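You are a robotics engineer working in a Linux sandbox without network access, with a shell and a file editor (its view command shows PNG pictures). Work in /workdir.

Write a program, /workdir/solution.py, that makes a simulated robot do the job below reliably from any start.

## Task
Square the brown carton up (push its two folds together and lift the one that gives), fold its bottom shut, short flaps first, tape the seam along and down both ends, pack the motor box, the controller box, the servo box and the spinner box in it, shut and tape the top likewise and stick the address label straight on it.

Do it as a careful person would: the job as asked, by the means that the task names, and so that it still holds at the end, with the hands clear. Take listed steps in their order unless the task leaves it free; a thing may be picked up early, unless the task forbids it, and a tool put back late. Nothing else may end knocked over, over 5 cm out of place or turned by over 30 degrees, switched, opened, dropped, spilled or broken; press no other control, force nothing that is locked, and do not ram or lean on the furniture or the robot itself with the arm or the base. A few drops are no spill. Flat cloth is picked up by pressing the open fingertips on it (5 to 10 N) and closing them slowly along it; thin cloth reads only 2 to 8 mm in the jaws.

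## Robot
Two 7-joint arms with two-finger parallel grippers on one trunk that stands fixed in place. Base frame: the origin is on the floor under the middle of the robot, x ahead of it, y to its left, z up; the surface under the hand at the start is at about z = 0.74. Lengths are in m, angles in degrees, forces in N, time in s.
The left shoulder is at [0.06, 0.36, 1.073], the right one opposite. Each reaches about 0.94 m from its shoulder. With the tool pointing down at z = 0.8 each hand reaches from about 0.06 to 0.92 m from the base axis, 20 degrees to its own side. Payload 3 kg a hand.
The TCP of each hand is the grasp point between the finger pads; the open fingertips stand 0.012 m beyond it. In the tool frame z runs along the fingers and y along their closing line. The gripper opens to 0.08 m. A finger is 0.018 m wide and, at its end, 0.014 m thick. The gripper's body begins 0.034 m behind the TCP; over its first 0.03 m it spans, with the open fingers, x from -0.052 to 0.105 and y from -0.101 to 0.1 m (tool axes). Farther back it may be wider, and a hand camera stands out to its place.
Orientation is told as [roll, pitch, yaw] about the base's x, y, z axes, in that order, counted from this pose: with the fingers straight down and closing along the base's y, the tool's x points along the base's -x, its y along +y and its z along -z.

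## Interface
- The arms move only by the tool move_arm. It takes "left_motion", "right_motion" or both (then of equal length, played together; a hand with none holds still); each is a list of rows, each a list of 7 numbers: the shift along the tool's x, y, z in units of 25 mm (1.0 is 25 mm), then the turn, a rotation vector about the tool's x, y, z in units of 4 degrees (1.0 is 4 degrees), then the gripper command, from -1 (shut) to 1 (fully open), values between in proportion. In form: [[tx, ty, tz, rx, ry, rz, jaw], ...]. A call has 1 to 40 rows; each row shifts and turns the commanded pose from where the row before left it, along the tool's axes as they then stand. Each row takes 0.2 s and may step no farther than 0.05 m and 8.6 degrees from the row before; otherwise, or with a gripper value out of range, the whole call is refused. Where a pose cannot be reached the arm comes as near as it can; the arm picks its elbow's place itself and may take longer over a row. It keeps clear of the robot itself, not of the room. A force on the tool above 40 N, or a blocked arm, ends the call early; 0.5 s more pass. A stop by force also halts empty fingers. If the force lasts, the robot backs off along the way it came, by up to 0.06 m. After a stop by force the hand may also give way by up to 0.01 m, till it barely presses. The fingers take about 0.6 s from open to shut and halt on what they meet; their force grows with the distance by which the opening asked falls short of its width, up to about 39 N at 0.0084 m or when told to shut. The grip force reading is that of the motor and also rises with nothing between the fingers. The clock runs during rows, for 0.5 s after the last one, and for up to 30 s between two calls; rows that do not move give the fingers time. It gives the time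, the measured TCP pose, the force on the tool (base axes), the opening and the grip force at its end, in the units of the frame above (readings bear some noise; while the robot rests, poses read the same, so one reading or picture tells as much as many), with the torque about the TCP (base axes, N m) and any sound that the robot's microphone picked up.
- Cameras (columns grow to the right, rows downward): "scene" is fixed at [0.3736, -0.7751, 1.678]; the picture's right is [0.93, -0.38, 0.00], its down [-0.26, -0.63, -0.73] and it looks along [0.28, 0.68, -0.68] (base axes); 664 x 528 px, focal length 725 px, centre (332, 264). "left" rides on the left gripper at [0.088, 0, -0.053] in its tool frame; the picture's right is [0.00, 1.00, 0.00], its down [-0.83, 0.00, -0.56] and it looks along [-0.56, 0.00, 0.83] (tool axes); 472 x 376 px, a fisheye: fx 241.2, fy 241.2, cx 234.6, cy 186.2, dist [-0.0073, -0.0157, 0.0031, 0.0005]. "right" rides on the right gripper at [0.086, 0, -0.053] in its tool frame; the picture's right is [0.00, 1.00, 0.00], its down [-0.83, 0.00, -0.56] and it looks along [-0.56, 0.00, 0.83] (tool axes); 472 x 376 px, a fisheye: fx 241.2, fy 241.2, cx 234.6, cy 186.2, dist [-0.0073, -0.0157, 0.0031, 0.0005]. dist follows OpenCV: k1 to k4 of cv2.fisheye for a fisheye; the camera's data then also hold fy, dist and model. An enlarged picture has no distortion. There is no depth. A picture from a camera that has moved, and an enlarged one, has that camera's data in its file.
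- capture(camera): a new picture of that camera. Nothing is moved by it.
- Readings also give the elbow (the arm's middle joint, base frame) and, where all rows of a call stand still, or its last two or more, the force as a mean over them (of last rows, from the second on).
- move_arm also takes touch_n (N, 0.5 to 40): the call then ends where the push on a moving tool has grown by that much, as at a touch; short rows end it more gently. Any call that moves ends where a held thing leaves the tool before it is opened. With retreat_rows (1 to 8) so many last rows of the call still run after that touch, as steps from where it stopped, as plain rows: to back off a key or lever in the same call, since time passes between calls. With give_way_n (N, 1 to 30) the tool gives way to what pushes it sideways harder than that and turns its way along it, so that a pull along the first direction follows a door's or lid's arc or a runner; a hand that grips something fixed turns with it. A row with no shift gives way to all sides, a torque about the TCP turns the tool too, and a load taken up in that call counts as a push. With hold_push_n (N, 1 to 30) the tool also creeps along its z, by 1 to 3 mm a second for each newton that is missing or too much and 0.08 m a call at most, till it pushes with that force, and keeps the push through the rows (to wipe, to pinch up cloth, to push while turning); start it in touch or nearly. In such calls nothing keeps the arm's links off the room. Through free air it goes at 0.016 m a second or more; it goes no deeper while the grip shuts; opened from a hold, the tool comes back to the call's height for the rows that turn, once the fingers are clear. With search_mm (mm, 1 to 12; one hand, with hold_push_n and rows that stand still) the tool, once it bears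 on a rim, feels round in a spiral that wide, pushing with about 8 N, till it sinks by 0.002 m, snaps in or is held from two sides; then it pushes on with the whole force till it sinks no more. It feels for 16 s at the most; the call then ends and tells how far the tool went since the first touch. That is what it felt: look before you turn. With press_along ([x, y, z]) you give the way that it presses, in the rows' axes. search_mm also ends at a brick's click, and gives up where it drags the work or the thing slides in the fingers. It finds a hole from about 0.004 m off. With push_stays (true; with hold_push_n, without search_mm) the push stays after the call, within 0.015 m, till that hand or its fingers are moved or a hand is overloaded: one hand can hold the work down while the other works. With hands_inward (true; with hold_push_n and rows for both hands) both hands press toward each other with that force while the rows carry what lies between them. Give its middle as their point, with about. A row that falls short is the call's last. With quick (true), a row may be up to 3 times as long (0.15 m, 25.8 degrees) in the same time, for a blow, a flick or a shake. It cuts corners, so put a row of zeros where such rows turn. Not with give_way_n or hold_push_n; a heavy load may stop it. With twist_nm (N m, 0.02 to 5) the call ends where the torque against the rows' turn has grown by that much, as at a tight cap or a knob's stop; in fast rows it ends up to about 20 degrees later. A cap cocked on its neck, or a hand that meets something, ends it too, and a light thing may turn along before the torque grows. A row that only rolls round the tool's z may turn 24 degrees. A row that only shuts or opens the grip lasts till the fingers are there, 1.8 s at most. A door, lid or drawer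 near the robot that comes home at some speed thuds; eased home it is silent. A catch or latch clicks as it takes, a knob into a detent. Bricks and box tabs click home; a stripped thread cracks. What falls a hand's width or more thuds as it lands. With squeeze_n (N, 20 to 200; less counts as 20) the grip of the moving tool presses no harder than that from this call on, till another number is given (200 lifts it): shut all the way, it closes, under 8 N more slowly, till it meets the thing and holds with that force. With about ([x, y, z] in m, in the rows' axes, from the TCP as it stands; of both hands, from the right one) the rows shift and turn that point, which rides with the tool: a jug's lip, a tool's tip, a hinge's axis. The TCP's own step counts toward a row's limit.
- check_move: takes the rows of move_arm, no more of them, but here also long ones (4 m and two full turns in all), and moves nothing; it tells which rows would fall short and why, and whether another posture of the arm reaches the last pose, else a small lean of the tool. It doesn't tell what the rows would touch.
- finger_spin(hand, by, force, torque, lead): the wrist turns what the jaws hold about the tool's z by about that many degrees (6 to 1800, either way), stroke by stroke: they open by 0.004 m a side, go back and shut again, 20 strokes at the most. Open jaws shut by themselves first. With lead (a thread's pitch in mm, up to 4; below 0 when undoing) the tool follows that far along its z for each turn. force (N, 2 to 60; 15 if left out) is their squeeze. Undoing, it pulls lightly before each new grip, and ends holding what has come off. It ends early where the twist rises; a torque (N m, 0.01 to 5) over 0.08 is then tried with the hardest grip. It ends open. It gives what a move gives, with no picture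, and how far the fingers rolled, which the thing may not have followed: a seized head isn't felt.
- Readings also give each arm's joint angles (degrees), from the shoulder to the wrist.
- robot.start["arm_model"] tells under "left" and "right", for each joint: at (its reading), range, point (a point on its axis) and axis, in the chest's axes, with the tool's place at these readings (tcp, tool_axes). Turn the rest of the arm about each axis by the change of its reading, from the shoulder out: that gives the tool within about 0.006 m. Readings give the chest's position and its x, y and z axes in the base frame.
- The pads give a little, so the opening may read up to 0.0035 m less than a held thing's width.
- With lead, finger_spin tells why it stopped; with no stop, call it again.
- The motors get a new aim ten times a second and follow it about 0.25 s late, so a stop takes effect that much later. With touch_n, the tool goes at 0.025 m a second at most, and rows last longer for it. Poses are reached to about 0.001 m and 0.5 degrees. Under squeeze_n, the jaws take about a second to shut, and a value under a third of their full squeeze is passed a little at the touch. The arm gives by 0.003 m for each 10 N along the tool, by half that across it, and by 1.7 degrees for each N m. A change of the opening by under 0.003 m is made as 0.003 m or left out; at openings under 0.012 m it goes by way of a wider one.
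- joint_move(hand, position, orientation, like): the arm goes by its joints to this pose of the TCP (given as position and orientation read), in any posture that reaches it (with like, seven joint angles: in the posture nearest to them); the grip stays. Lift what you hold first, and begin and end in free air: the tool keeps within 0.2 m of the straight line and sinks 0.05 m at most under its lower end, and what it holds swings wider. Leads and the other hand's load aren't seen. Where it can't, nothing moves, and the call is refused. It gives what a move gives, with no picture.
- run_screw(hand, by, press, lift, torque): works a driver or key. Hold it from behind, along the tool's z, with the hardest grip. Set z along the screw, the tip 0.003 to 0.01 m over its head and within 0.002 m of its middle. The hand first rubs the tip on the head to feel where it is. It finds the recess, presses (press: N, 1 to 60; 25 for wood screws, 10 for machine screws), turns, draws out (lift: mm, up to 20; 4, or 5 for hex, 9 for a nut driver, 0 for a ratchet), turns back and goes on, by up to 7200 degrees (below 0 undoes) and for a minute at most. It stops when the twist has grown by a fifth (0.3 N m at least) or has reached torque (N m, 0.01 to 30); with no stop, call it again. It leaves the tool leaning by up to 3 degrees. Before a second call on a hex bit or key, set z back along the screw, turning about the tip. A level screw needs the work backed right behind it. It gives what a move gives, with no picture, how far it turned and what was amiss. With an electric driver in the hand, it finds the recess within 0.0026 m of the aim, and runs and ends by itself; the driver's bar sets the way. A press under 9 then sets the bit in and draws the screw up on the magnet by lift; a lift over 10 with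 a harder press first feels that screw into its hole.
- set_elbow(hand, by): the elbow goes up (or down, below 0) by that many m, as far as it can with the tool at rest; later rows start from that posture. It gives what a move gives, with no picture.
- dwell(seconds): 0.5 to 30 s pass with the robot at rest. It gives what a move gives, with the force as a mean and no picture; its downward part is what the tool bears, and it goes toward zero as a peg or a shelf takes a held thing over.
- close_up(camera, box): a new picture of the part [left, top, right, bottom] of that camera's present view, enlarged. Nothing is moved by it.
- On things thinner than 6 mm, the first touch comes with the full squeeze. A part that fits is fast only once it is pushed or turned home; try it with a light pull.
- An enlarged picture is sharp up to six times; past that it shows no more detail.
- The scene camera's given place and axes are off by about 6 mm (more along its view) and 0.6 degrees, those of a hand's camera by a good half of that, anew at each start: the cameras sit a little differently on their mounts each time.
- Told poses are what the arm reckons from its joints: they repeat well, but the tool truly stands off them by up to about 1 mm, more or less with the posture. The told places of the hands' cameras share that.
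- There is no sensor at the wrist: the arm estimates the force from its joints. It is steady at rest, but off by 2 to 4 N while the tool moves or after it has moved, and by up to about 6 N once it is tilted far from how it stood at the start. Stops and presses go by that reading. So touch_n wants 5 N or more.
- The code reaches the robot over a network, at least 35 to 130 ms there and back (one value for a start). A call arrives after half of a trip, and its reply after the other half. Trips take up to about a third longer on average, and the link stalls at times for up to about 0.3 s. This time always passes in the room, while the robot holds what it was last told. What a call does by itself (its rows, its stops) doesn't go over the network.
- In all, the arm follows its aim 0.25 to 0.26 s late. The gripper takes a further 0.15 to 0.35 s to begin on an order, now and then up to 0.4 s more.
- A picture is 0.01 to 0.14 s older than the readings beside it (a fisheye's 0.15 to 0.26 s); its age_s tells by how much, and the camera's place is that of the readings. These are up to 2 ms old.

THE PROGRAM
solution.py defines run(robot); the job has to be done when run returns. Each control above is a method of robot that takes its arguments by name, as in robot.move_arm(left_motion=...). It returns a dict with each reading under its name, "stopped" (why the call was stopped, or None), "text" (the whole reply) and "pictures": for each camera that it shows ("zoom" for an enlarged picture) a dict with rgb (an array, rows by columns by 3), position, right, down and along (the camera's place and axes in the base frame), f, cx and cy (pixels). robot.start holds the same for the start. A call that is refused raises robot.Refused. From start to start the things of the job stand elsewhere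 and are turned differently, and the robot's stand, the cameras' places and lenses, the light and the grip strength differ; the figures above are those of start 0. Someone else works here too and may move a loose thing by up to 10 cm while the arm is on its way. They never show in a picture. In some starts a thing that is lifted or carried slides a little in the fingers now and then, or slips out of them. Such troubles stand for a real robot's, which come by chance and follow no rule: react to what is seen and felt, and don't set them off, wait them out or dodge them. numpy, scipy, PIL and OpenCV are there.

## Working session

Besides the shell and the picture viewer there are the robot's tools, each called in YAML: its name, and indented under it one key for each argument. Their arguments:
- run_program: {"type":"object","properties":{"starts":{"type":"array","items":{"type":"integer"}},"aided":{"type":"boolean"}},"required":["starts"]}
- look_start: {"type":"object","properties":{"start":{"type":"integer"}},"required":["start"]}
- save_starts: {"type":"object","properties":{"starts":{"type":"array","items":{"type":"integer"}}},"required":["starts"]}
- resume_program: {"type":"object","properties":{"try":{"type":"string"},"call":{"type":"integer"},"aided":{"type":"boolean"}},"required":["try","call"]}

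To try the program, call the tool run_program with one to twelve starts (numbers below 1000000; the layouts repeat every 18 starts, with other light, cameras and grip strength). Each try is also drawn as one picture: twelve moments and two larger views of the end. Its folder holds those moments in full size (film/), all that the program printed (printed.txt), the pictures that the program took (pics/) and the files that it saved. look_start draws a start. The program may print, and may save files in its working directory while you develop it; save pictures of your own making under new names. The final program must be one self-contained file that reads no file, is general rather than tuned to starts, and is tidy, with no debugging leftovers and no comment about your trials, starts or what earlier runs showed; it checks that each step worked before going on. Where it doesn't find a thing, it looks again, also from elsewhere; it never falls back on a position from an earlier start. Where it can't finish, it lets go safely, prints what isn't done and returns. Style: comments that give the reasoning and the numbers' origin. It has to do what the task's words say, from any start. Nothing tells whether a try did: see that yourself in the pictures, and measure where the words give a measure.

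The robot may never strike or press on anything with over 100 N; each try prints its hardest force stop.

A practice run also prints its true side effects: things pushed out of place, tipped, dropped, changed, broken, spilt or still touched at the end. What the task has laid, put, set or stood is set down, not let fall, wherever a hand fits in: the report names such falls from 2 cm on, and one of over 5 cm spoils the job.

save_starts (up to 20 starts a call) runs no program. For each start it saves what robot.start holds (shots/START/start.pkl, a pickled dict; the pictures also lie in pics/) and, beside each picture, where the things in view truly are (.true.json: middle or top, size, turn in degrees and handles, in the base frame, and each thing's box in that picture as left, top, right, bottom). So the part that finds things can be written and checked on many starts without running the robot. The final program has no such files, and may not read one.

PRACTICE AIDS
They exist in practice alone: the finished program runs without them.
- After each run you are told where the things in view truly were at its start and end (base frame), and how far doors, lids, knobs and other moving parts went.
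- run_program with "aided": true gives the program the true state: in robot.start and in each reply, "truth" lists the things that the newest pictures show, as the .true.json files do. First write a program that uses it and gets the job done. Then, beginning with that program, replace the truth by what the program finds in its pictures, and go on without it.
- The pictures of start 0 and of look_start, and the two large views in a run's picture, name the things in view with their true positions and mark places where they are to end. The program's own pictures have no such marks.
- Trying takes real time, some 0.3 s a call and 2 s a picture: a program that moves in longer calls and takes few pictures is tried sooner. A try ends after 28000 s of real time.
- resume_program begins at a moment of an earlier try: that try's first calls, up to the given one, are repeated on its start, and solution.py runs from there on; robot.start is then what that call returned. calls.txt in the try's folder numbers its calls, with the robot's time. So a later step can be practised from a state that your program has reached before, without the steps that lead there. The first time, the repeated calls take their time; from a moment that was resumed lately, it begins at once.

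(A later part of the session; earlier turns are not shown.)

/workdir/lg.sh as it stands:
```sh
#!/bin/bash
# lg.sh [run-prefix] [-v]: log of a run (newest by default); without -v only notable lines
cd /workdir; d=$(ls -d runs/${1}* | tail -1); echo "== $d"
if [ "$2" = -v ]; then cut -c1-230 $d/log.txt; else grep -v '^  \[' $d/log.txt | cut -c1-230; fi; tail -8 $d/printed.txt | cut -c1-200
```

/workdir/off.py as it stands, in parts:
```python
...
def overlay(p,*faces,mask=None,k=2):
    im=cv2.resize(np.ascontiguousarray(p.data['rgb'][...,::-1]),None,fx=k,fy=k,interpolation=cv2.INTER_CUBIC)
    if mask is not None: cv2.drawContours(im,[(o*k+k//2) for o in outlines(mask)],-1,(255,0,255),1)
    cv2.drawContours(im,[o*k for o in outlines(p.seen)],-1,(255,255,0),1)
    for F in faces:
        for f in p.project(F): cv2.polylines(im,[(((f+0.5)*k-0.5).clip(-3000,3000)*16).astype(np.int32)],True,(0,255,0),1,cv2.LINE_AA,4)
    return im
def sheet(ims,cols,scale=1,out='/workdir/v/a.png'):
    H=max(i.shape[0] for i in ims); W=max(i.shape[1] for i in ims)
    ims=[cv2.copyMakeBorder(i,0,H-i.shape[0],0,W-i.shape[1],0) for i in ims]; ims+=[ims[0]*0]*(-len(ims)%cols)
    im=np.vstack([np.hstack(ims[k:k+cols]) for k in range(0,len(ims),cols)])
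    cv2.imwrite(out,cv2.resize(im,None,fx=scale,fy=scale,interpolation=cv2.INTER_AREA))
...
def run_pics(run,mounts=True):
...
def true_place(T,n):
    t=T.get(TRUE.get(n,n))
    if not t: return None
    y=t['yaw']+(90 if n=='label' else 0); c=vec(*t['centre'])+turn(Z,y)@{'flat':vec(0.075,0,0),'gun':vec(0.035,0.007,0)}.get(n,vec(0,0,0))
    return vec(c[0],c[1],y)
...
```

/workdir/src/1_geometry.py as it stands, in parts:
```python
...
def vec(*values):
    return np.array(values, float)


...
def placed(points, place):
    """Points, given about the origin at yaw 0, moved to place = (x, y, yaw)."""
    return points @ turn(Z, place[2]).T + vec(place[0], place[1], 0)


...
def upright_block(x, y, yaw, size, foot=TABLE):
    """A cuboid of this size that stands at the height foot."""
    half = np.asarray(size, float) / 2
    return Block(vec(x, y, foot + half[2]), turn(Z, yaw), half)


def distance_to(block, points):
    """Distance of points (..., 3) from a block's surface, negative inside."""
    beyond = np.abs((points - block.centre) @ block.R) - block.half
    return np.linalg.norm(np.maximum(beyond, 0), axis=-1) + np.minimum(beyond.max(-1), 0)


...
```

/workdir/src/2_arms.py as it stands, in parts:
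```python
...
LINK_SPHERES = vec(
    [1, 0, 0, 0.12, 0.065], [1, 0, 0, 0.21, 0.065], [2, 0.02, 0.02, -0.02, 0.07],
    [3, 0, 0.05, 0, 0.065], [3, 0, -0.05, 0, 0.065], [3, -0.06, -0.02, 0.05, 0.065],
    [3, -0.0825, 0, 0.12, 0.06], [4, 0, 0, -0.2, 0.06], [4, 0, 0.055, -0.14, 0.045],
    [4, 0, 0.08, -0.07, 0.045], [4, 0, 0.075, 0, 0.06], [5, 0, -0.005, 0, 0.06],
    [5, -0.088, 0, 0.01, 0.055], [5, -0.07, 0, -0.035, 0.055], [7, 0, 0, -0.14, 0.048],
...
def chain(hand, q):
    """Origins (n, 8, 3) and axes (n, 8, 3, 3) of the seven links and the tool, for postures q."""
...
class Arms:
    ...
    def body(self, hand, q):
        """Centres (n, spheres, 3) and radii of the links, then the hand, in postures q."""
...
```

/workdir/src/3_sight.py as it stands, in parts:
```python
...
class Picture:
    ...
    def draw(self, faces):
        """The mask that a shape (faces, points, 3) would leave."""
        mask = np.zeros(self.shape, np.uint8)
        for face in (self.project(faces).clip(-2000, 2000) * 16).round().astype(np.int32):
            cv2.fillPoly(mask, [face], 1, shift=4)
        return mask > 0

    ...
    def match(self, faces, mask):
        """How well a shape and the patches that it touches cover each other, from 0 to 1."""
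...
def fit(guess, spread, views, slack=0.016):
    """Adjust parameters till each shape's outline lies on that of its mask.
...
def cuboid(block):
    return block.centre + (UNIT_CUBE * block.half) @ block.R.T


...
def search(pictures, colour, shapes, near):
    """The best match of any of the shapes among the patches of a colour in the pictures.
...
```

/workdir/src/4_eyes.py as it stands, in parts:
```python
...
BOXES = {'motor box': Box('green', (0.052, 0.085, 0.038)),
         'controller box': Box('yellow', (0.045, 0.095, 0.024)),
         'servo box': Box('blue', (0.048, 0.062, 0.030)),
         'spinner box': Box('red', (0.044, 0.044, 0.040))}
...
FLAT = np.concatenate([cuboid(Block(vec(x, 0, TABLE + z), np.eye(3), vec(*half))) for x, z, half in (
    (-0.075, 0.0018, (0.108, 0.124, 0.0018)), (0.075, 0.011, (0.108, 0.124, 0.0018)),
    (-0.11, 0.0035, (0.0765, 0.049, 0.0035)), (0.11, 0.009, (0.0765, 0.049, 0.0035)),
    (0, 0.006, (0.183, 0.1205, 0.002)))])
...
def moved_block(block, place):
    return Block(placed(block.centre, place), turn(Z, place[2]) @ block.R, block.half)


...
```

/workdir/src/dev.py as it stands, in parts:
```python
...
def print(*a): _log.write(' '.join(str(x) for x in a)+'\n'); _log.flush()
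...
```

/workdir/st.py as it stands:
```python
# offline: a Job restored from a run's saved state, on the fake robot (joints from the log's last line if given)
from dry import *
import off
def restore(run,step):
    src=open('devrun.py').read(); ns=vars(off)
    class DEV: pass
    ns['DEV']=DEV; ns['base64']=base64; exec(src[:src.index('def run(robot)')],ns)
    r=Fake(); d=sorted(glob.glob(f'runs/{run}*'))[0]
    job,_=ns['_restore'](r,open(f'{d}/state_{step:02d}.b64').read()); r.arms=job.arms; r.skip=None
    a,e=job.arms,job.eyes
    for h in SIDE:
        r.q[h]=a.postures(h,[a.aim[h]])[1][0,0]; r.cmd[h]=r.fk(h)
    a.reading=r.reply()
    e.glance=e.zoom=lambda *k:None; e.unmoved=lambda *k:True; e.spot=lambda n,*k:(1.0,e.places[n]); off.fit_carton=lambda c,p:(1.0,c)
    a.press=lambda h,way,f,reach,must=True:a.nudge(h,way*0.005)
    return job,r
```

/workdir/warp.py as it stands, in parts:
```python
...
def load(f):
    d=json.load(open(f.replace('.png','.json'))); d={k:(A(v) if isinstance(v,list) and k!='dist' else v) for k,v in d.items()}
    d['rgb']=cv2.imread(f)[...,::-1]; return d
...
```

```bash
cd /workdir && for s in 3 4 8; do ./lg.sh 064_start$s | cut -c1-170 | grep -v '^spot.* 0\.[89]\|^mount\|^wall\|heard: rip' | awk '!seen[$0]++' | head -48 ; done
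```

```text
== runs/064_start3
== 0 look round (after call 0, t=0.0, real 0)
== 1 square the carton up (after call 67, t=87.1, real 45)
carton 0.92 [  0.412  -0.043 -83.839] sh16 [ 0. -0.] [0. 0.] err -1.5,1.1,0.2 true lw72 [0, 0, 0, 0, 0, 0, 0, 0]
== 2 stand it up (after call 122, t=169.2, real 84)
carton 0.93 [  0.409  -0.043 -80.266] sh7 [ 0. -0.] [-0.  0.] err -0.5,-0.3,0.7 true lw83 [0, 0, 0, 0, 0, 0, 0, 0]
== 3 fold the bottom's short flaps (after call 149, t=215.1, real 107)
carton 0.89 [  0.412  -0.043 -84.043] sh3 [98. 98.] [0. 0.] err -0.5,-0.3,-0.0 true lw87 [114, 113, 0, 0, 0, 0, 1, 0]
== 4 turn it to the gun (after call 168, t=248.6, real 124)
carton 0.84 [  0.59   -0.017 -11.592] sh2 [98. 98.] [0. 0.] err -0.2,1.1,-0.6 true lw87 [108, 107, 0, 0, 0, 0, 1, 0]
== 5 fold the bottom's long flaps (after call 183, t=273.2, real 140)
carton 0.85 [  0.589  -0.019 -11.777] sh2 [98. 98.] [51. 49.] err -1.7,-0.2,0.2 true lw87 [99, 101, 53, 53, 0, 0, 0, 2]
== 6 tape the bottom (after call 205, t=324.3, real 167)
[254]m R 305,38,1151 F3,-1,-4 w22  heard: snap | 
carton 0.81 [  0.59   -0.015 -10.362] sh3 [98. 98.] [54. 49.] err -1.7,-1.0,-0.4 true lw87 [98, 100, 90, 90, 0, 0, 2, 0]
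Trouble: the tape does not hold the flaps down.
carton 0.81 [  0.59   -0.014 -10.497] sh3 [98. 98.] [54. 49.] err -1.5,-0.6,-0.5 true lw87 [98, 100, 90, 90, 0, 0, 2, 0]
[294]m R 602,-380,847 F2,2,0 w0 q-2,20,0,129,0,31,6 STOP stopped in row 4 (right hand): the held thing left the tool; the commanded pose is now the measured one |  gun(64
Trouble: stopped in row 4 (right hand): the held thing left the tool; the commanded pose is now the measured one.
carton 0.80 [  0.59   -0.014 -10.584] sh3 [98. 98.] [54. 48.] err -1.7,-0.3,-0.6 true lw87 [98, 100, 90, 90, 0, 0, 2, 0]
[351]m R 305,38,1153 F2,-1,-4 w22  heard: snap | 
carton 0.80 [  0.591  -0.011 -10.24 ] sh2 [98. 98.] [54. 48.] err -0.8,-0.1,-0.2 true lw87 [98, 100, 90, 90, 0, 0, 2, 0]
carton 0.77 [  0.591  -0.011 -10.486] sh2 [98. 98.] [54. 48.] err -1.0,0.3,-0.5 true lw87 [98, 100, 90, 90, 0, 0, 2, 0]
[429]m R 305,40,1152 F2,-2,-2 w22  heard: snap | 
[439]m R 604,-377,837 F2,2,-1 w0 q-3,22,1,129,-1,29,7 STOP stopped in row 5 (right hand): the held thing left the tool; the commanded pose is now the measured one | C=577
Trouble: stopped in row 5 (right hand): the held thing left the tool; the commanded pose is now the measured one.
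FAILED Trouble('4 attempts have failed') 
END 445 700.7 real 418
== runs/064_start4
== 0 look round (after call 0, t=0.0, real 0)
spot servo box 0.76 [  0.775   0.246 114.235] err 5.3,9.9,8.2
== 1 square the carton up (after call 71, t=91.4, real 47)
carton 0.85 [  0.442  -0.079 -91.377] sh13 [0. 0.] [ 0. -0.] err -0.1,0.1,-0.4 true lw76 [0, 0, 0, 0, 0, 0, 0, 0]
== 2 stand it up (after call 125, t=166.7, real 82)
carton 0.77 [  0.442  -0.076 -91.298] sh6 [0. 0.] [-0. -0.] err -0.1,3.4,-2.3 true lw86 [0, 0, 0, 0, 0, 0, 0, 0]
== 3 fold the bottom's short flaps (after call 152, t=211.4, real 104)
carton 0.88 [  0.443  -0.076 -89.898] sh3 [98. 98.] [0. 0.] err 0.7,-0.4,0.1 true lw87 [114, 114, 0, 0, 0, 0, 1, 0]
== 4 turn it to the gun (after call 171, t=243.1, real 120)
carton 0.86 [  0.591  -0.018 -10.704] sh2 [98. 98.] [0. 0.] err 0.3,-0.7,0.3 true lw87 [108, 108, 0, 0, 0, 0, 0, 0]
== 5 fold the bottom's long flaps (after call 186, t=266.6, real 134)
carton 0.79 [  0.592  -0.021 -11.   ] sh2 [98. 98.] [51. 51.] err 0.1,-1.1,-0.0 true lw87 [100, 100, 53, 53, 0, 0, 0, 2]
== 6 tape the bottom (after call 208, t=316.9, real 162)
[258]m R 306,32,1153 F1,-2,-3 w22  heard: snap | 
[260] joint_move REFUSED it found no way there; nothing moved
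Trouble: a joint move was refused: it found no way there; nothing moved.
[262] joint_move REFUSED it found no way there; nothing moved
[270]m R 648,-428,771 F2,-0,-2 w22 q-8,36,1,116,-0,28,-28 STOP stopped in row 14 (right hand): the force on the tool changed by as much as was asked; the commanded pose n
carton 0.88 [  0.593  -0.016 -10.268] sh3 [98. 98.] [87. 87.] err 0.7,-0.9,-0.3 true lw87 [100, 100, 91, 90, 0, 0, 2, 0]
untaped []
== 7 turn it over (after call 289, t=440.8, real 246)
carton 0.90 [  0.592  -0.016 -10.473] sh-3 [-0. -0.] [ 0. -0.] err -0.1,-0.6,-0.5 true lw87 [98, 98, 90, 90, 0, 0, 1, 0]
== 8 spread the top flaps (after call 314, t=487.8, real 269)
carton 0.89 [  0.593  -0.016 -10.064] sh-2 [0. 0.] [-74. -73.] err 1.0,-0.7,-0.1 true lw87 [97, 96, 90, 90, 0, 0, -76, -75]
== 9 pack the motor box (after call 337, t=525.6, real 284)
[363]m L 594,-14,776 F-0,-2,0 w51 q30,42,4,106,24,29,92 STOP stopped in row 2 (left hand): the force on the tool changed by as much as was asked; the commanded pose now l
== 10 pack the controller box (after call 367, t=569.7, real 310)
MOVED? left yellow
Trouble: the controller box has been moved.
carton 0.89 [  0.593  -0.015 -10.131] sh-2 [0. 0.] [-74. -73.] err 0.8,-0.5,-0.1 true lw87 [97, 96, 90, 90, 0, 0, -76, -75]
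carton 0.90 [  0.593  -0.016 -10.098] sh-2 [0. 0.] [-74. -73.] err 0.8,-0.5,-0.1 true lw87 [97, 96, 90, 90, 0, 0, -76, -75]
carton 0.90 [ 0.593 -0.016 -9.987] sh-2 [0. 0.] [-74. -73.] err 0.7,-0.7,0.0 true lw87 [97, 96, 90, 90, 0, 0, -76, -75]
FAILED Trouble('4 attempts have failed') 
END 442 661.3 real 350
== runs/064_start8
== 0 look round (after call 0, t=0.0, real 0)
Trouble: the views of the right camera do not agree.
FAILED Trouble('4 attempts have failed') 
END 116 152.3 real 80
```

```bash
cd /workdir && ./lg.sh 064_start0 -v | grep -A14 '^  \[248\]' | cut -c1-200;  grep '^\[253\]' runs/064_start0/log.txt | cut -c150-; grep -n 'gun[@(]' runs/064_start0/log.txt | sed 's/.*\(\[[0-9]*\]\).*|/\1/' | cut -c1-100; echo; grep -n 'gun[@(]' runs/064_start3/log.txt | sed 's/.*\(\[[0-9]*\].\{22\}\).*|/\1/' | cut -c1-120;  grep -n 'gun[@(]' runs/064_start4/log.txt | sed 's/.*\(\[[0-9]*\].\{22\}\).*|/\1/' | cut -c1-120
```

```text
  [248]m R 576,-401,806 F-1,2,0 w60  | 
  [249]m R 576,-401,771 F-1,-0,2 w60  | 
  [250]m R 576,-401,771 F-2,0,2 w22  | 
  [251]d  |  gun@r(-43,17,2)
[253]m R 575,-401,903 F-1,0,-0 w0 q-4,10,-0,134,0,36,-4 STOP stopped in row 7 (right hand): the held thing left the tool; the commanded pose is now the measured one |  gun(606,-430,769,y13,t0)
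Trouble: stopped in row 7 (right hand): the held thing left the tool; the commanded pose is now the measured one.
  [254]m R 575,-401,979 F1,1,-2 w0  | 
  [255]j L 490,129,1124 F-2,1,-1 w70 q26,-23,-0,142,19,39,-42  | 
  [256]d  | 
  [258]j R 488,-163,1124 F-0,-0,0 w0 q21,-26,1,144,21,41,-47  | 
  [259]d  | 
carton 0.91 [  0.591  -0.017 -11.547] sh3 [98. 98.] [54. 50.] err 0.9,0.1,0.5 true lw87 [101, 99, 54, 53, 0, 0, 1, 0]
  [261]j R 632,-395,997 F-2,0,1 w0 q-2,15,-1,108,-1,69,-3  | 
  [262]d  | 
spot gun 0.90 [ 0.637 -0.415 14.275] err -1.4,0.4,1.3
he measured one |  gun(606,-430,769,y13,t0)
[251]  gun@r(-43,17,2)
[253]  gun(606,-430,769,y13,t0)
[271]  gun@r(-45,18,2)
[322]  gun(608,-429,769,y14,t0)

212:  [216]d  |  gun@r(-45,17,2)
[266]m R 601,-383,889 F1,1,  gun(649,-372,769,y-8,t0)
283:  [292]d  |  gun@r(-45,17,2)
[294]m R 602,-380,847 F2,2,  gun(648,-369,769,y-8,t0)
302:  [313]d  |  gun@r(-45,17,1)
[362]m R 602,-378,771 F3,0,  gun@r(-45,17,3)
[364]m R 601,-379,889 F1,0,  gun(649,-368,769,y-8,t0)
374:  [390]d  |  gun@r(-45,17,2)
[398]m L 517,4,1050 F1,1,3   gun@r(-44,18,2)
[406]m R 729,-40,1056 F9,-3  gun@r(-44,19,2)
[410]m R 716,-36,1102 F2,-1  gun@r(-44,17,2)
[439]m R 604,-377,837 F2,2, C=577,-82,864,y-9,t90 gun(652,-413,786,y0,t90)
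216:  [220]d  |  gun@r(-43,17,2)
[235]m R 730,-50,1055 F6,-4  gun@r(-43,19,1)
[240]m L 603,43,944 F-1,-4, kt=1 gun@r(-44,17,1)
[272]m R 648,-428,890 F0,-1  gun(682,-396,769,y22,t0)
```

```bash
cd /workdir; ls runs/064_start0; cat runs/064_start0/printed.txt | head
```

```text
calls.txt
film
film.png
known.pkl
known0.pkl
log.txt
pics
printed.txt
shots.pkl
solution.py
state_00.b64
state_01.b64
state_02.b64
state_03.b64
state_04.b64
state_05.b64
state_06.b64
state_07.b64
state_08.b64
state_09.b64
state_10.b64
state_11.b64
```

```bash
cd /workdir && ls runs/064_start3/film | tail -5; python3 - <<'E'
from off import *
S=run_pics('064_start3')
print([(s['n'],s['hand']) for s in S[-8:]])
import glob
fs=sorted(glob.glob('runs/064_start3/film/*'))
im=cv2.imread('runs/064_start3/film.png'); print(im.shape)
cv2.imwrite('v/a.png',im[600:])
E
./lg.sh 064_start3 -v | grep -A16 '^\[429\]' | cut -c1-150
```

```text
07_284s.png
08_402s.png
09_502s.png
10_657s.png
11_701s.png
[(373, 'right'), (376, 'left'), (379, 'right'), (382, 'right'), (386, 'right'), (391, 'right'), (400, 'right'), (438, 'right')]
(1000, 1280, 3)
[429]m R 305,40,1152 F2,-2,-2 w22  heard: snap | 
  [430]m L 616,133,1030 F2,1,1 w80  | 
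  [431]j R 469,38,1140 F1,-0,-2 w22 q-64,38,103,137,117,37,-30  | 
  [432]j R 605,-23,1065 F2,0,-4 w22 q-43,32,68,121,91,48,-27  | ft=0
  [433]j R 661,-217,951 F1,-0,-3 w22 q-36,27,42,117,50,46,-23  | 
  [434]j R 677,-479,949 F1,1,-3 w22 q-28,20,16,113,9,43,-19  | 
  [435]j R 602,-377,921 F2,1,-5 w22 q-3,11,1,128,-0,40,6  | 
  [436]m R 602,-377,921 F1,1,-5 w22  | 
  [437]d  | 
[439]m R 604,-377,837 F2,2,-1 w0 q-3,22,1,129,-1,29,7 STOP stopped in row 5 (right hand): the held thing left the tool; the commanded pose is now the 
Trouble: stopped in row 5 (right hand): the held thing left the tool; the commanded pose is now the measured one.
FAILED Trouble('4 attempts have failed') 
  [440]m R 604,-378,979 F0,1,-1 w0  | 
  [441]j L 533,230,1051 F2,-2,1 w80 q-10,-6,18,129,26,65,33  | 
  [442]j L 450,330,1100 F2,1,2 w80 q3,-29,1,143,1,66,4  | 
  [443]m L 450,330,1099 F0,0,2 w80  | 
  [444]j R 450,-330,1100 F-1,1,-1 w0 q4,-29,0,143,0,66,4  | 
```

View /workdir/v/a.png

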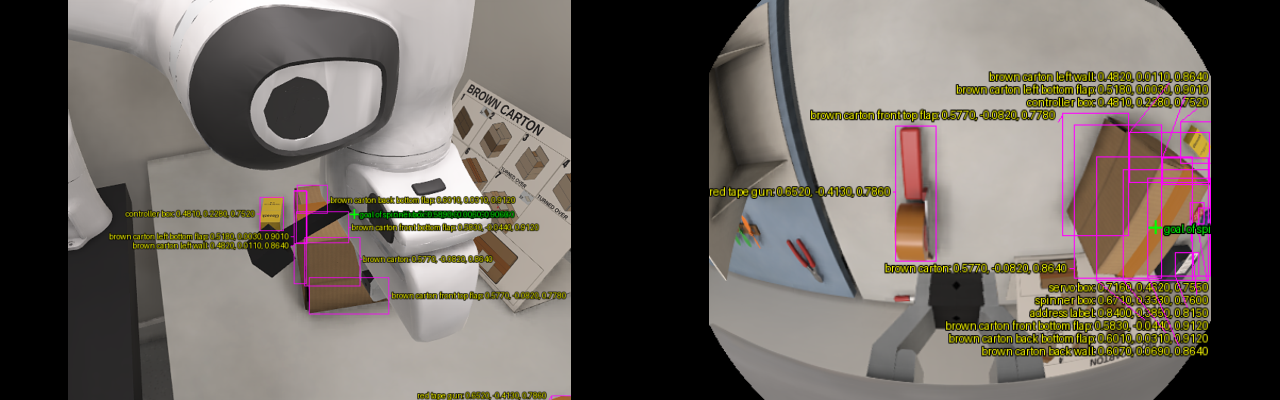

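```bash
cd /workdir && cat > t11.py <<'E'
from off import *
import re,sys
ims=[]
for run,name in (('064_start0','servo box'),('064_start4','controller box')):
    S=run_pics(run); L=open(f'runs/{run}/log.txt').read().split('\n')
    i=next(k for k,l in enumerate(L) if l.startswith('MOVED')); n=int(re.search(r'\[(\d+)\]',L[i-1]).group(1))+1
    s=next(s for s in S if s['n']==n); p=s['pic']; t=s['truth'].get(name)
    sp=[l for l in L[:i] if l.startswith('spot '+name)][-1]; print(sp); pl=np.array(sp[sp.index('[')+1:sp.index(']')].split(),float)
    faces=cuboid(moved_block(upright_block(0,0,0,BOXES[name].size),pl)); middle=faces.mean((0,1))
    mask=p.mask(BOXES[name].colour,np.linalg.norm(middle-p.position))
    shape=lambda x: placed(faces - middle * vec(1, 1, 0), (*middle[:2] + x[:2], x[2]))
    x=fit([0,0,0],(0.01,0.01,3),[(p,mask,shape)]); d=p.draw(shape(x))&p.seen
    print(x,(d&mask).sum()/d.sum()); ims.append(overlay(p,shape(x),mask=mask))
sheet(ims,2,0.7)
E
python3 t11.py; cp v/a.png v/b.png; cat > t12.py <<'E'
from off import *
S=run_pics('064_start8')
print([(s['n'],s['hand']) for s in S[:12]])
ims=[]
for s in S[4:7]:
    p=s['pic']; pl=true_place(pickle.load(open('runs/064_start8/known.pkl','rb')),'flat'); m=p.mask('card',0.36)
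    print(p.match(placed(FLAT,pl),m)); ims.append(overlay(p,placed(FLAT,pl),mask=m,k=1))
sheet(ims,3,0.8)
E
python3 t12.py; grep -v '^  \[' runs/064_start8/log.txt | head -14 | cut -c1-120
```

```text
spot servo box 0.99 [  0.786   0.177 335.23 ] err 1.5,-0.2,-0.8
[-0.0018 -0.0018 -1.8791] 0.6982287700711802
spot controller box 0.98 [0.504 0.298 9.738] err 0.1,0.2,-0.3
[ 0.0007 -0.0014  0.7794] 0.49851871801777536
[(3, 'right'), (6, 'right'), (9, 'left'), (14, 'right'), (17, 'right'), (21, 'right'), (27, 'right'), (31, 'right'), (34, 'right'), (37, 'left'), (42, 'right'), (45, 'right')]
0.8352285563671963
0.8572934065060049
0.9178016477213474
== 0 look round (after call 0, t=0.0, real 0)
spot flat 0.91 [  0.66   -0.057 -85.537] err -0.7,-2.6,-0.5
spot gun 0.93 [ 0.633 -0.306 -1.785] err -2.7,-1.7,0.2
spot label 0.86 [  0.778   0.374 -12.325] err -4.0,-4.3,0.7
spot motor box 0.89 [  0.652   0.213 214.248] err 0.7,-0.6,-1.8
spot controller box 0.95 [  0.633   0.33  297.223] err -1.0,-3.9,0.2
spot servo box 0.83 [  0.611   0.431 106.522] err 2.0,1.7,-5.5
spot spinner box 0.87 [  0.777   0.217 343.842] err -0.5,-3.2,0.8
spot flat 0.89 [  0.66   -0.057 -85.655] err -0.7,-2.2,-0.7
Trouble: the views of the right camera do not agree.
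spot flat 0.91 [  0.66   -0.058 -85.554] err -0.5,-3.0,-0.6
spot gun 0.93 [ 0.633 -0.306 -1.329] err -2.7,-1.7,0.7
spot label 0.86 [  0.778   0.373 -12.464] err -3.7,-4.7,0.5
spot motor box 0.88 [ 0.652  0.214 35.085] err 0.9,-0.3,-0.9
```

View /workdir/v/b.png

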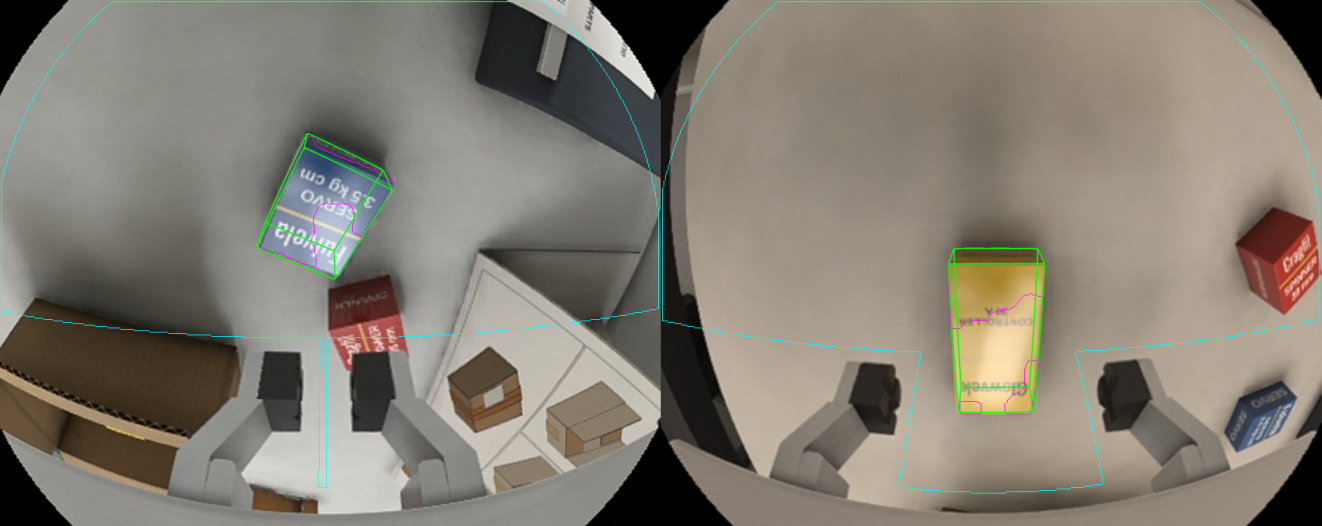

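View /workdir/v/a.png

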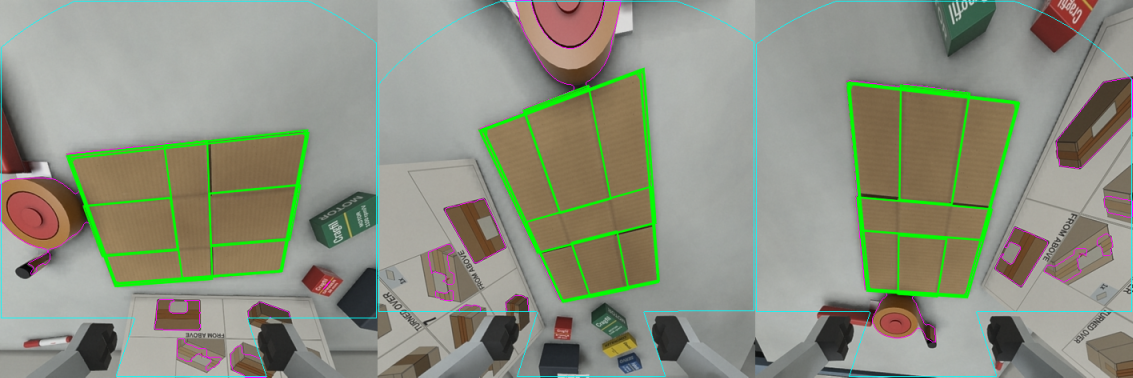

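```bash
cd /workdir && cat >> t11.py <<'E'
E
python3 - <<'E'
import sys; sys.path.insert(0,'/workdir')
from off import *
import re
for run,name in (('064_start0','servo box'),('064_start4','controller box')):
    S=run_pics(run); L=open(f'runs/{run}/log.txt').read().split('\n')
    i=next(k for k,l in enumerate(L) if l.startswith('MOVED')); n=int(re.search(r'\[(\d+)\]',L[i-1]).group(1))+1
    s=next(s for s in S if s['n']==n); p=s['pic']
    sp=[l for l in L[:i] if l.startswith('spot '+name)][-1]; pl=np.array(sp[sp.index('[')+1:sp.index(']')].split(),float)
    faces=cuboid(moved_block(upright_block(0,0,0,BOXES[name].size),pl))
    d=p.draw(faces); m=p.mask(BOXES[name].colour,0.13)
    g=cv2.erode((d&~m).astype(np.uint8),np.ones((3,3)))>0
    ring=(cv2.dilate(d.astype(np.uint8),np.ones((25,25)))>0)&~(cv2.dilate(d.astype(np.uint8),np.ones((9,9)))>0)
    for nm,k in (('glare',g),('good',m&d),('ring',ring)): print(name,nm,*[np.percentile(a[k],[5,50,95]).round(2) for a in (p.hue,p.saturation,p.value)])
    c=p.mask('card',0.2)&~d
    if c.any(): print('card',np.percentile(p.value[c],[50,95,99]))
E
./lg.sh 064_start2 -v | sed -n '/== 2 stand/,/carton 0.28/p' | grep -v '^  \[[0-9]*\][jd].*| $' | cut -c1-170
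```

```text
servo box glare [213.15 224.29 225.61] [0.03 0.14 0.19] [0.34 1.1  1.27]
servo box good [217.86 222.19 225.41] [0.1  0.23 0.53] [0.39 0.8  1.11]
servo box ring [-40.56  41.41 281.14] [0.   0.01 0.06] [0.34 0.65 0.85]
card [0.1937 0.3209 0.8351]
controller box glare [43.2  45.66 47.14] [0.12 0.21 0.32] [0.93 1.08 1.24]
controller box good [45.59 47.62 48.8 ] [0.27 0.45 0.74] [0.37 0.76 1.01]
controller box ring [ 28.83  55.21 235.19] [0.   0.01 0.06] [0.5  0.74 0.93]
card [0.6711 0.7635 0.9061]
== 2 stand it up (after call 155, t=209.7, real 100)
  [161]m L 469,142,983 F-1,-1,2 w44 R 430,-212,983 F-3,0,0 w45  | 
  [164]m L 466,103,823 F-2,-0,1 w44 R 435,-175,824 F-2,-1,1 w45  | 
  [165]m L 464,87,823 F-1,-0,0 w44 R 437,-159,824 F-2,-2,1 w45  | lw=66 C=453,-16,756,y-97,t7
  [166]m L 463,85,905 F-0,-2,1 w44 R 436,-155,905 F-2,-0,2 w45  | lw=53 C=444,44,742,y-101,t0
  [167]m L 465,89,869 F-1,10,14 w44 R 437,-163,865 F-2,-15,3 w45  | ft=1 lw=18 C=452,78,752,y-101,t5
  [168]m L 464,97,866 F-1,-0,4 w44 R 435,-168,866 F-3,-0,1 w45  | lw=20 C=451,78,742,y-101,t0
  [169]m L 468,130,896 F-1,-0,2 w44 R 431,-201,896 F-1,1,2 w45  | lw=34
carton 0.28 [  0.432  -0.039 -99.259] sh22 [ 0. -0.] [0. 0.] err -7.2,-55.9,1.7 true lw34 [0, 0, 0, 0, 0, 0, 0, 1]
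```

```bash
cd /workdir && ./lg.sh 064_start1 -v | sed -n '/== 1 square/,/== 2 stand/p' | grep 'spot\|C=\|Trouble\|MOVED' | sed 's/F[-0-9,]* w[0-9]*//' | cut -c1-110 | head -42
```

```text
spot flat 0.97 [  0.394   0.051 142.062] err -0.0,-0.6,0.1
  [81]m R 393,50,765   | C=454,5,742,y142,t0
  [82]m R 439,-130,765   | C=486,-75,742,y-147,t0
spot flat 0.96 [   0.422   -0.116 -146.971] err -0.9,-0.2,0.0
  [99]m R 440,-129,765   | C=472,-64,742,y-122,t0
spot flat 0.97 [   0.432   -0.128 -122.043] err -0.4,-0.9,-0.0
  [113]m R 440,-129,765   | C=466,-60,742,y-113,t0
spot flat 0.97 [   0.437   -0.13  -112.532] err -0.1,-1.1,0.5
  [126]m R 440,-129,765   | C=460,-58,742,y-108,t0
  [127]m R 440,-130,853   | C=460,-59,742,y-108,t0
spot flat 0.98 [   0.437   -0.131 -107.871] err 0.3,-0.2,0.1
  [140]m R 440,-129,765   | C=456,-57,742,y-103,t0
  [141]m R 439,-130,853   | C=456,-58,742,y-103,t0
spot flat 0.97 [   0.438   -0.131 -103.206] err -0.8,-0.3,-0.2
  [153]m R 440,-129,765   | C=452,-56,742,y-99,t0
spot flat 0.98 [  0.441  -0.131 -98.783] err 0.3,-0.8,0.2
Trouble: the flat carton does not follow the hand.
spot flat 0.98 [  0.44   -0.131 -98.748] err 0.0,-1.1,0.3
  [170]m R 440,-129,765   | C=451,-56,742,y-98,t0
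spot flat 0.98 [  0.44   -0.131 -97.887] err -0.3,-0.9,0.1
  [183]m R 441,-130,765   | C=449,-56,742,y-97,t0
spot flat 0.97 [  0.44   -0.131 -96.736] err 0.3,-0.7,0.3
  [196]m R 440,-130,765   | C=448,-55,742,y-96,t0
  [197]m R 439,-130,853   | C=447,-55,742,y-96,t0
spot flat 0.98 [  0.44   -0.131 -95.752] err 0.3,-1.0,0.2
  [209]m R 441,-130,765   | C=447,-55,742,y-95,t0
spot flat 0.98 [  0.44   -0.13  -95.188] err -0.4,-0.8,-0.2
  [222]m R 441,-130,765   | C=446,-55,742,y-95,t0
spot flat 0.98 [  0.44  -0.13 -94.67] err 0.1,-0.6,0.3
  [235]m R 440,-129,765   | C=445,-55,742,y-94,t0
spot flat 0.98 [  0.44   -0.13  -93.914] err 0.3,-0.6,0.1
Trouble: the flat carton does not follow the hand.
spot flat 0.98 [  0.44   -0.13  -93.903] err 0.3,-0.6,0.1
spot flat 0.98 [  0.441  -0.131 -93.658] err 0.8,-0.7,0.3
  [264]m R 441,-130,765   | C=445,-55,742,y-93,t0
  [265]m R 441,-130,853   | C=444,-55,742,y-93,t0
spot flat 0.98 [  0.44   -0.13  -93.202] err -0.1,-0.2,-0.2
  [277]m R 440,-129,765   | C=443,-55,742,y-92,t0
spot flat 0.98 [  0.44   -0.131 -91.92 ] err -0.0,-0.6,0.1
  [291]m L 448,61,754  R 436,-280,766 F-2,-20,2 w80  | C=444,-58,742,y-92,t0
  [293]m L 448,66,757  R 441,-146,911 F-2,-10,19 w80  | lw=87 C=444,-58,747,y-92,t3
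  [294]m L 447,71,767   | lw=85 C=444,-58,742,y-92,t0
```

```bash
cd /workdir && for s in 0 1 2 3 4; do echo start $s; ./lg.sh 064_start$s -v | sed -n '/== 1 square/,/== 2 stand/p' | grep -o 'lw=[0-9]*\|C=[-0-9,yt]*' | tail -2 | tr '\n' ' '; echo; ./lg.sh 064_start$s -v | sed -n '/== 2 stand/,/^carton/p' | grep '\]m' | sed -n '2,6p' | cut -c1-130; done
```

```text
start 0
lw=70 C=457,-43,742,y-98,t0 
  [168]m L 474,72,823 F-4,1,-1 w45 R 434,-205,823 F-2,0,1 w45  | 
  [169]m L 474,60,823 F-2,11,-0 w45 R 437,-194,824 F-4,-8,-2 w45  | C=459,-38,743,y-98,t1
  [170]m L 474,58,904 F-4,12,-2 w45 R 438,-191,906 F-2,-7,-2 w45  | lw=83 C=379,-51,902,y-95,t87
  [171]m L 473,58,866 F-3,12,2 w44 R 437,-191,866 F-4,-7,1 w45  | ft=1 lw=84 C=378,-52,864,y-95,t88
  [172]m L 474,65,865 F-4,2,-2 w45 R 435,-199,866 F-0,3,-0 w45  | lw=82 C=379,-51,864,y-95,t90
start 1
lw=71 C=445,-19,742,y-92,t0 
  [314]m L 447,96,823 F-1,1,-3 w45 R 439,-183,823 F-1,-5,1 w45  | 
  [315]m L 448,84,823 F-0,8,-5 w45 R 440,-170,824 F-2,-13,-1 w45  | lw=65 C=445,-12,747,y-92,t3
  [316]m L 448,81,905 F-0,9,-4 w46 R 440,-168,904 F-1,-14,-3 w46  | lw=64 C=374,-16,912,y-85,t96
  [317]m L 447,81,865 F-1,9,-4 w46 R 440,-167,866 F-2,-13,1 w45  | lw=62 C=373,-13,865,y-85,t90
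  [318]m L 448,90,866 F-1,-1,-4 w45 R 439,-177,866 F-1,-5,0 w45  | C=373,-13,864,y-85,t90
start 2
lw=76 C=452,-18,742,y-97,t0 
  [164]m L 466,103,823 F-2,-0,1 w44 R 435,-175,824 F-2,-1,1 w45  | 
  [165]m L 464,87,823 F-1,-0,0 w44 R 437,-159,824 F-2,-2,1 w45  | lw=66 C=453,-16,756,y-97,t7
  [166]m L 463,85,905 F-0,-2,1 w44 R 436,-155,905 F-2,-0,2 w45  | lw=53 C=444,44,742,y-101,t0
  [167]m L 465,89,869 F-1,10,14 w44 R 437,-163,865 F-2,-15,3 w45  | ft=1 lw=18 C=452,78,752,y-101,t5
  [168]m L 464,97,866 F-1,-0,4 w44 R 435,-168,866 F-3,-0,1 w45  | lw=20 C=451,78,742,y-101,t0
start 3
lw=72 C=411,-21,742,y-84,t0 
  [131]m L 397,96,823 F2,-0,3 w45 R 428,-182,823 F-0,-1,0 w45  | 
  [132]m L 399,84,824 F2,10,0 w45 R 427,-170,823 F2,-10,-1 w45  | lw=69 C=411,-13,744,y-84,t1
  [133]m L 399,82,905 F1,13,2 w45 R 427,-168,905 F4,-15,-1 w45  | lw=85 C=335,-49,905,y-81,t90
  [134]m L 398,82,865 F1,13,2 w45 R 427,-168,865 F4,-14,0 w45  | lw=86 C=335,-50,865,y-81,t90
  [135]m L 398,90,866 F2,-1,1 w45 R 427,-175,866 F1,-3,1 w45  | lw=83 C=333,-47,864,y-81,t90
start 4
lw=76 C=442,-62,742,y-91,t0 
  [134]m L 446,60,824 F0,-2,0 w45 R 438,-220,822 F2,-2,2 w45  | 
  [135]m L 446,48,823 F-0,7,-1 w45 R 439,-207,823 F1,-11,1 w45  | C=443,-60,744,y-92,t1
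  [136]m L 446,46,905 F-2,9,-2 w45 R 440,-204,905 F1,-12,1 w45  | lw=86 C=367,-76,906,y-89,t91
  [137]m L 446,45,866 F-2,8,-0 w45 R 439,-205,865 F1,-12,2 w45  | lw=87 C=366,-77,866,y-89,t91
  [138]m L 445,55,866 F-1,-2,1 w45 R 438,-214,865 F-0,-1,1 w45  | lw=86 C=366,-76,864,y-89,t90
```

```bash
cd /workdir && ./lg.sh 064_start1 -v | sed -n '/== 4 turn/,$p' | grep -v '\]d' | cut -c1-140 | sed -n '5,14p;72,80p' ; ./lg.sh 064_start4 -v | grep -A6 '^\[258\]' | cut -c1-150; cat > t13.py <<'E'
from st import *
job,r=restore('064_start1',4); a=job.arms
q=vec(22,45,0,96,0,38,-35)
c,rad=a.body('left',q[None])
for n,b in a.room.items():
    g=distance_to(b,c[0])-rad
    if g[2:].min()<0.03: print(n,g[2:].argmin()+2,g[2:].min().round(3),c[0][g[2:].argmin()+2])
E
python3 t13.py; python3 -c "
import cv2,glob
fs=sorted(glob.glob('runs/064_start1/film/*')); print([f[-11:] for f in fs]); cv2.imwrite('v/a.png',cv2.imread(fs[-2]))"
```

```text
  [356]j L 712,108,888 F-0,0,-1 w80 q20,41,1,84,3,60,-10  | 
  [357]j L 684,103,872 F0,0,-0 w80 q23,35,-0,98,-0,46,-35  | 
  [358]m L 684,104,872 F0,1,-0 w34  | 
  [361]m L 684,104,802 F-1,0,-0 w34  | 
  [362]m L 683,104,785 F-0,0,-2 w34  | lb=108 rb=108
[363]m L 684,104,784 F-0,-0,-1 w34  the left forearm leant on something, up to 8 N | 
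[364]m L 684,104,785 F-1,0,-1 w34  the left forearm leant on something, up to 15 N | 
[365]m L 686,104,785 F-0,0,-1 w34  the left forearm leant on something, up to 24 N | C=368,-42,865,y-86,t90
[366]m L 687,104,785 F-1,-0,-1 w34  the left forearm leant on something, up to 34 N | kb=-2 C=368,-42,864,y-86,t90
[367]m L 688,103,786 F-1,-1,-1 w34 q22,45,0,96,0,38,-35 STOP stopped in row 1 (left hand): the arm was blocked (forearm on something outside
  [440]m L 686,110,785 F-1,0,0 w34  | 
  [441]m L 685,111,784 F-0,0,-0 w34  | 
  [442]m L 685,110,782 F-0,1,1 w34  | 
  [443]m L 685,110,782 F-2,2,6 w34  | 
[444]m L 678,144,782 F-0,1,1 w34 q-13,51,36,99,-41,44,-194 STOP stopped in row 4 (left hand): the force on the tool passed its limit at 40 N
Trouble: stopped in row 4 (left hand): the force on the tool passed its limit at 40 N (the readings are from after the stop); the commanded 
FAILED Trouble('4 attempts have failed') 
  [445]m L 678,144,980 F0,0,-1 w34  | 
  [446]j L 638,183,990 F-1,1,-1 w34 q-17,20,40,108,-22,62,-160  | 
[258]m R 306,32,1153 F1,-2,-3 w22  heard: snap | 
  [259]m L 618,123,1028 F-1,-2,0 w80  | kt=2
[260] joint_move REFUSED it found no way there; nothing moved
Trouble: a joint move was refused: it found no way there; nothing moved.
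  [261]j R 529,-464,1374 F-3,-3,-4 w22 q-56,-33,24,147,145,92,4  | 
[262] joint_move REFUSED it found no way there; nothing moved
Trouble: a joint move was refused: it found no way there; nothing moved.
servo box 36 0.007 [0.6503 0.08   0.7827]
['m/00_0s.png', '/01_26s.png', '/02_64s.png', '/03_86s.png', '04_113s.png', '05_145s.png', '06_203s.png', '07_252s.png', '08_313s.png', '09_390s.png', '10_537s.png', '11_607s.png']
```

View /workdir/v/a.png

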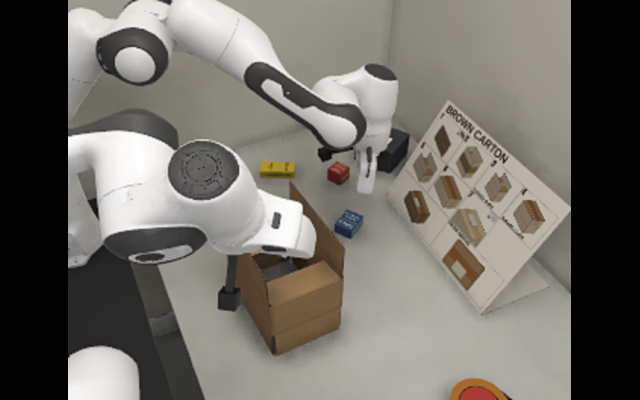

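```bash
cd /workdir && awk '$2>532 && $2<539' runs/064_start1/calls.txt; ./lg.sh 064_start1 -v | grep '^ *\[40[0-9]\]' | cut -c1-90; cat > t14.py <<'E'
from st import *
import sys
job,r=restore('064_start1',4); a=job.arms
q=vec(22,45,0,96,0,38,-35)
c,rad=a.body('left',q[None])
print(np.column_stack([c[0],rad,np.min([distance_to(b,c[0])-rad for n,b in a.room.items() if n.startswith('carton')],0)])[4:16].round(3))
print(job.carton)
E
python3 t14.py; ls runs/064_start1/pics | head -3
```

```text
400 533.5 s joint_move
401 534.6 s dwell
402 534.8 s close_up
403 537.4 s joint_move
404 538.8 s joint_move
  [400]j L 729,112,907 F0,-0,-1 w34 q16,47,4,70,4,74,17  | 
  [401]d  | 
  [403]j L 711,105,887 F1,0,-0 w34 q19,41,2,84,2,60,-9  | 
  [404]j L 684,104,872 F1,-1,-1 w34 q22,35,-0,98,0,46,-36  | 
  [405]m L 684,103,872 F-0,0,-1 w34  | 
  [406]d  | 
  [408]m L 684,103,803 F-1,0,-0 w34  | 
  [409]m L 684,104,785 F0,1,-0 w34  | 
[[0.303 0.208 1.238 0.065 0.227]
 [0.386 0.207 1.237 0.065 0.221]
 [0.451 0.202 1.197 0.06  0.195]
 [0.488 0.187 1.147 0.06  0.139]
 [0.544 0.224 1.1   0.045 0.146]
 [0.594 0.231 1.046 0.045 0.141]
 [0.633 0.209 0.992 0.06  0.12 ]
 [0.603 0.135 0.992 0.06  0.046]
 [0.687 0.107 0.983 0.055 0.117]
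 [0.669 0.114 1.028 0.055 0.106]
 [0.687 0.106 0.926 0.048 0.124]
 [0.701 0.169 0.914 0.038 0.164]]
Carton(place=array([  0.4462,  -0.0404, -85.8438]), rim=0.9119999999999999, shear=np.float64(2.676752024047984), short=array([97.9999, 97.9304]), long=array([ 0.0411, -0.1415]))
000_left.json
000_left.png
000_right.json
```

```bash
cd /workdir && cat > t14.py <<'E'
from off import *
import json
def draw(run,fn,qs):
    d=json.load(open(f'runs/{run}/pics/000_scene.json')); im=cv2.imread(fn); print(im.shape,d.keys())
    ax=np.column_stack([d['right'],d['down'],d['along']]); k=im.shape[0]/528; ox=(im.shape[1]-664*k)/2
    K=3; im=cv2.resize(im,None,fx=K,fy=K,interpolation=cv2.INTER_CUBIC)
    for h,q in qs.items():
        o,A=chain(h,vec(*q)[None])
        for s in LINK_SPHERES:
            c=o[0,int(s[0])]+A[0,int(s[0])]@s[1:4]; l=(c-d['position'])@ax
            u,v=(vec(d['cx'],d['cy'])+d['f']*l[:2]/l[2])*k+vec(ox,0)
            cv2.circle(im,(int(u*K),int(v*K)),int(d['f']*s[4]/l[2]*k*K),(0,0,255) if s[0]==4 else (0,160,0),1,cv2.LINE_AA)
    return im
im=draw('064_start1','runs/064_start1/film/10_537s.png',{'left':(19,41,2,84,2,60,-9)})
cv2.imwrite('v/a.png',im[0:750,400:1400])
E
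python3 t14.py
```

```text
(400, 640, 3) dict_keys(['position', 'right', 'down', 'along', 'f', 'cx', 'cy', 'age_s'])
```

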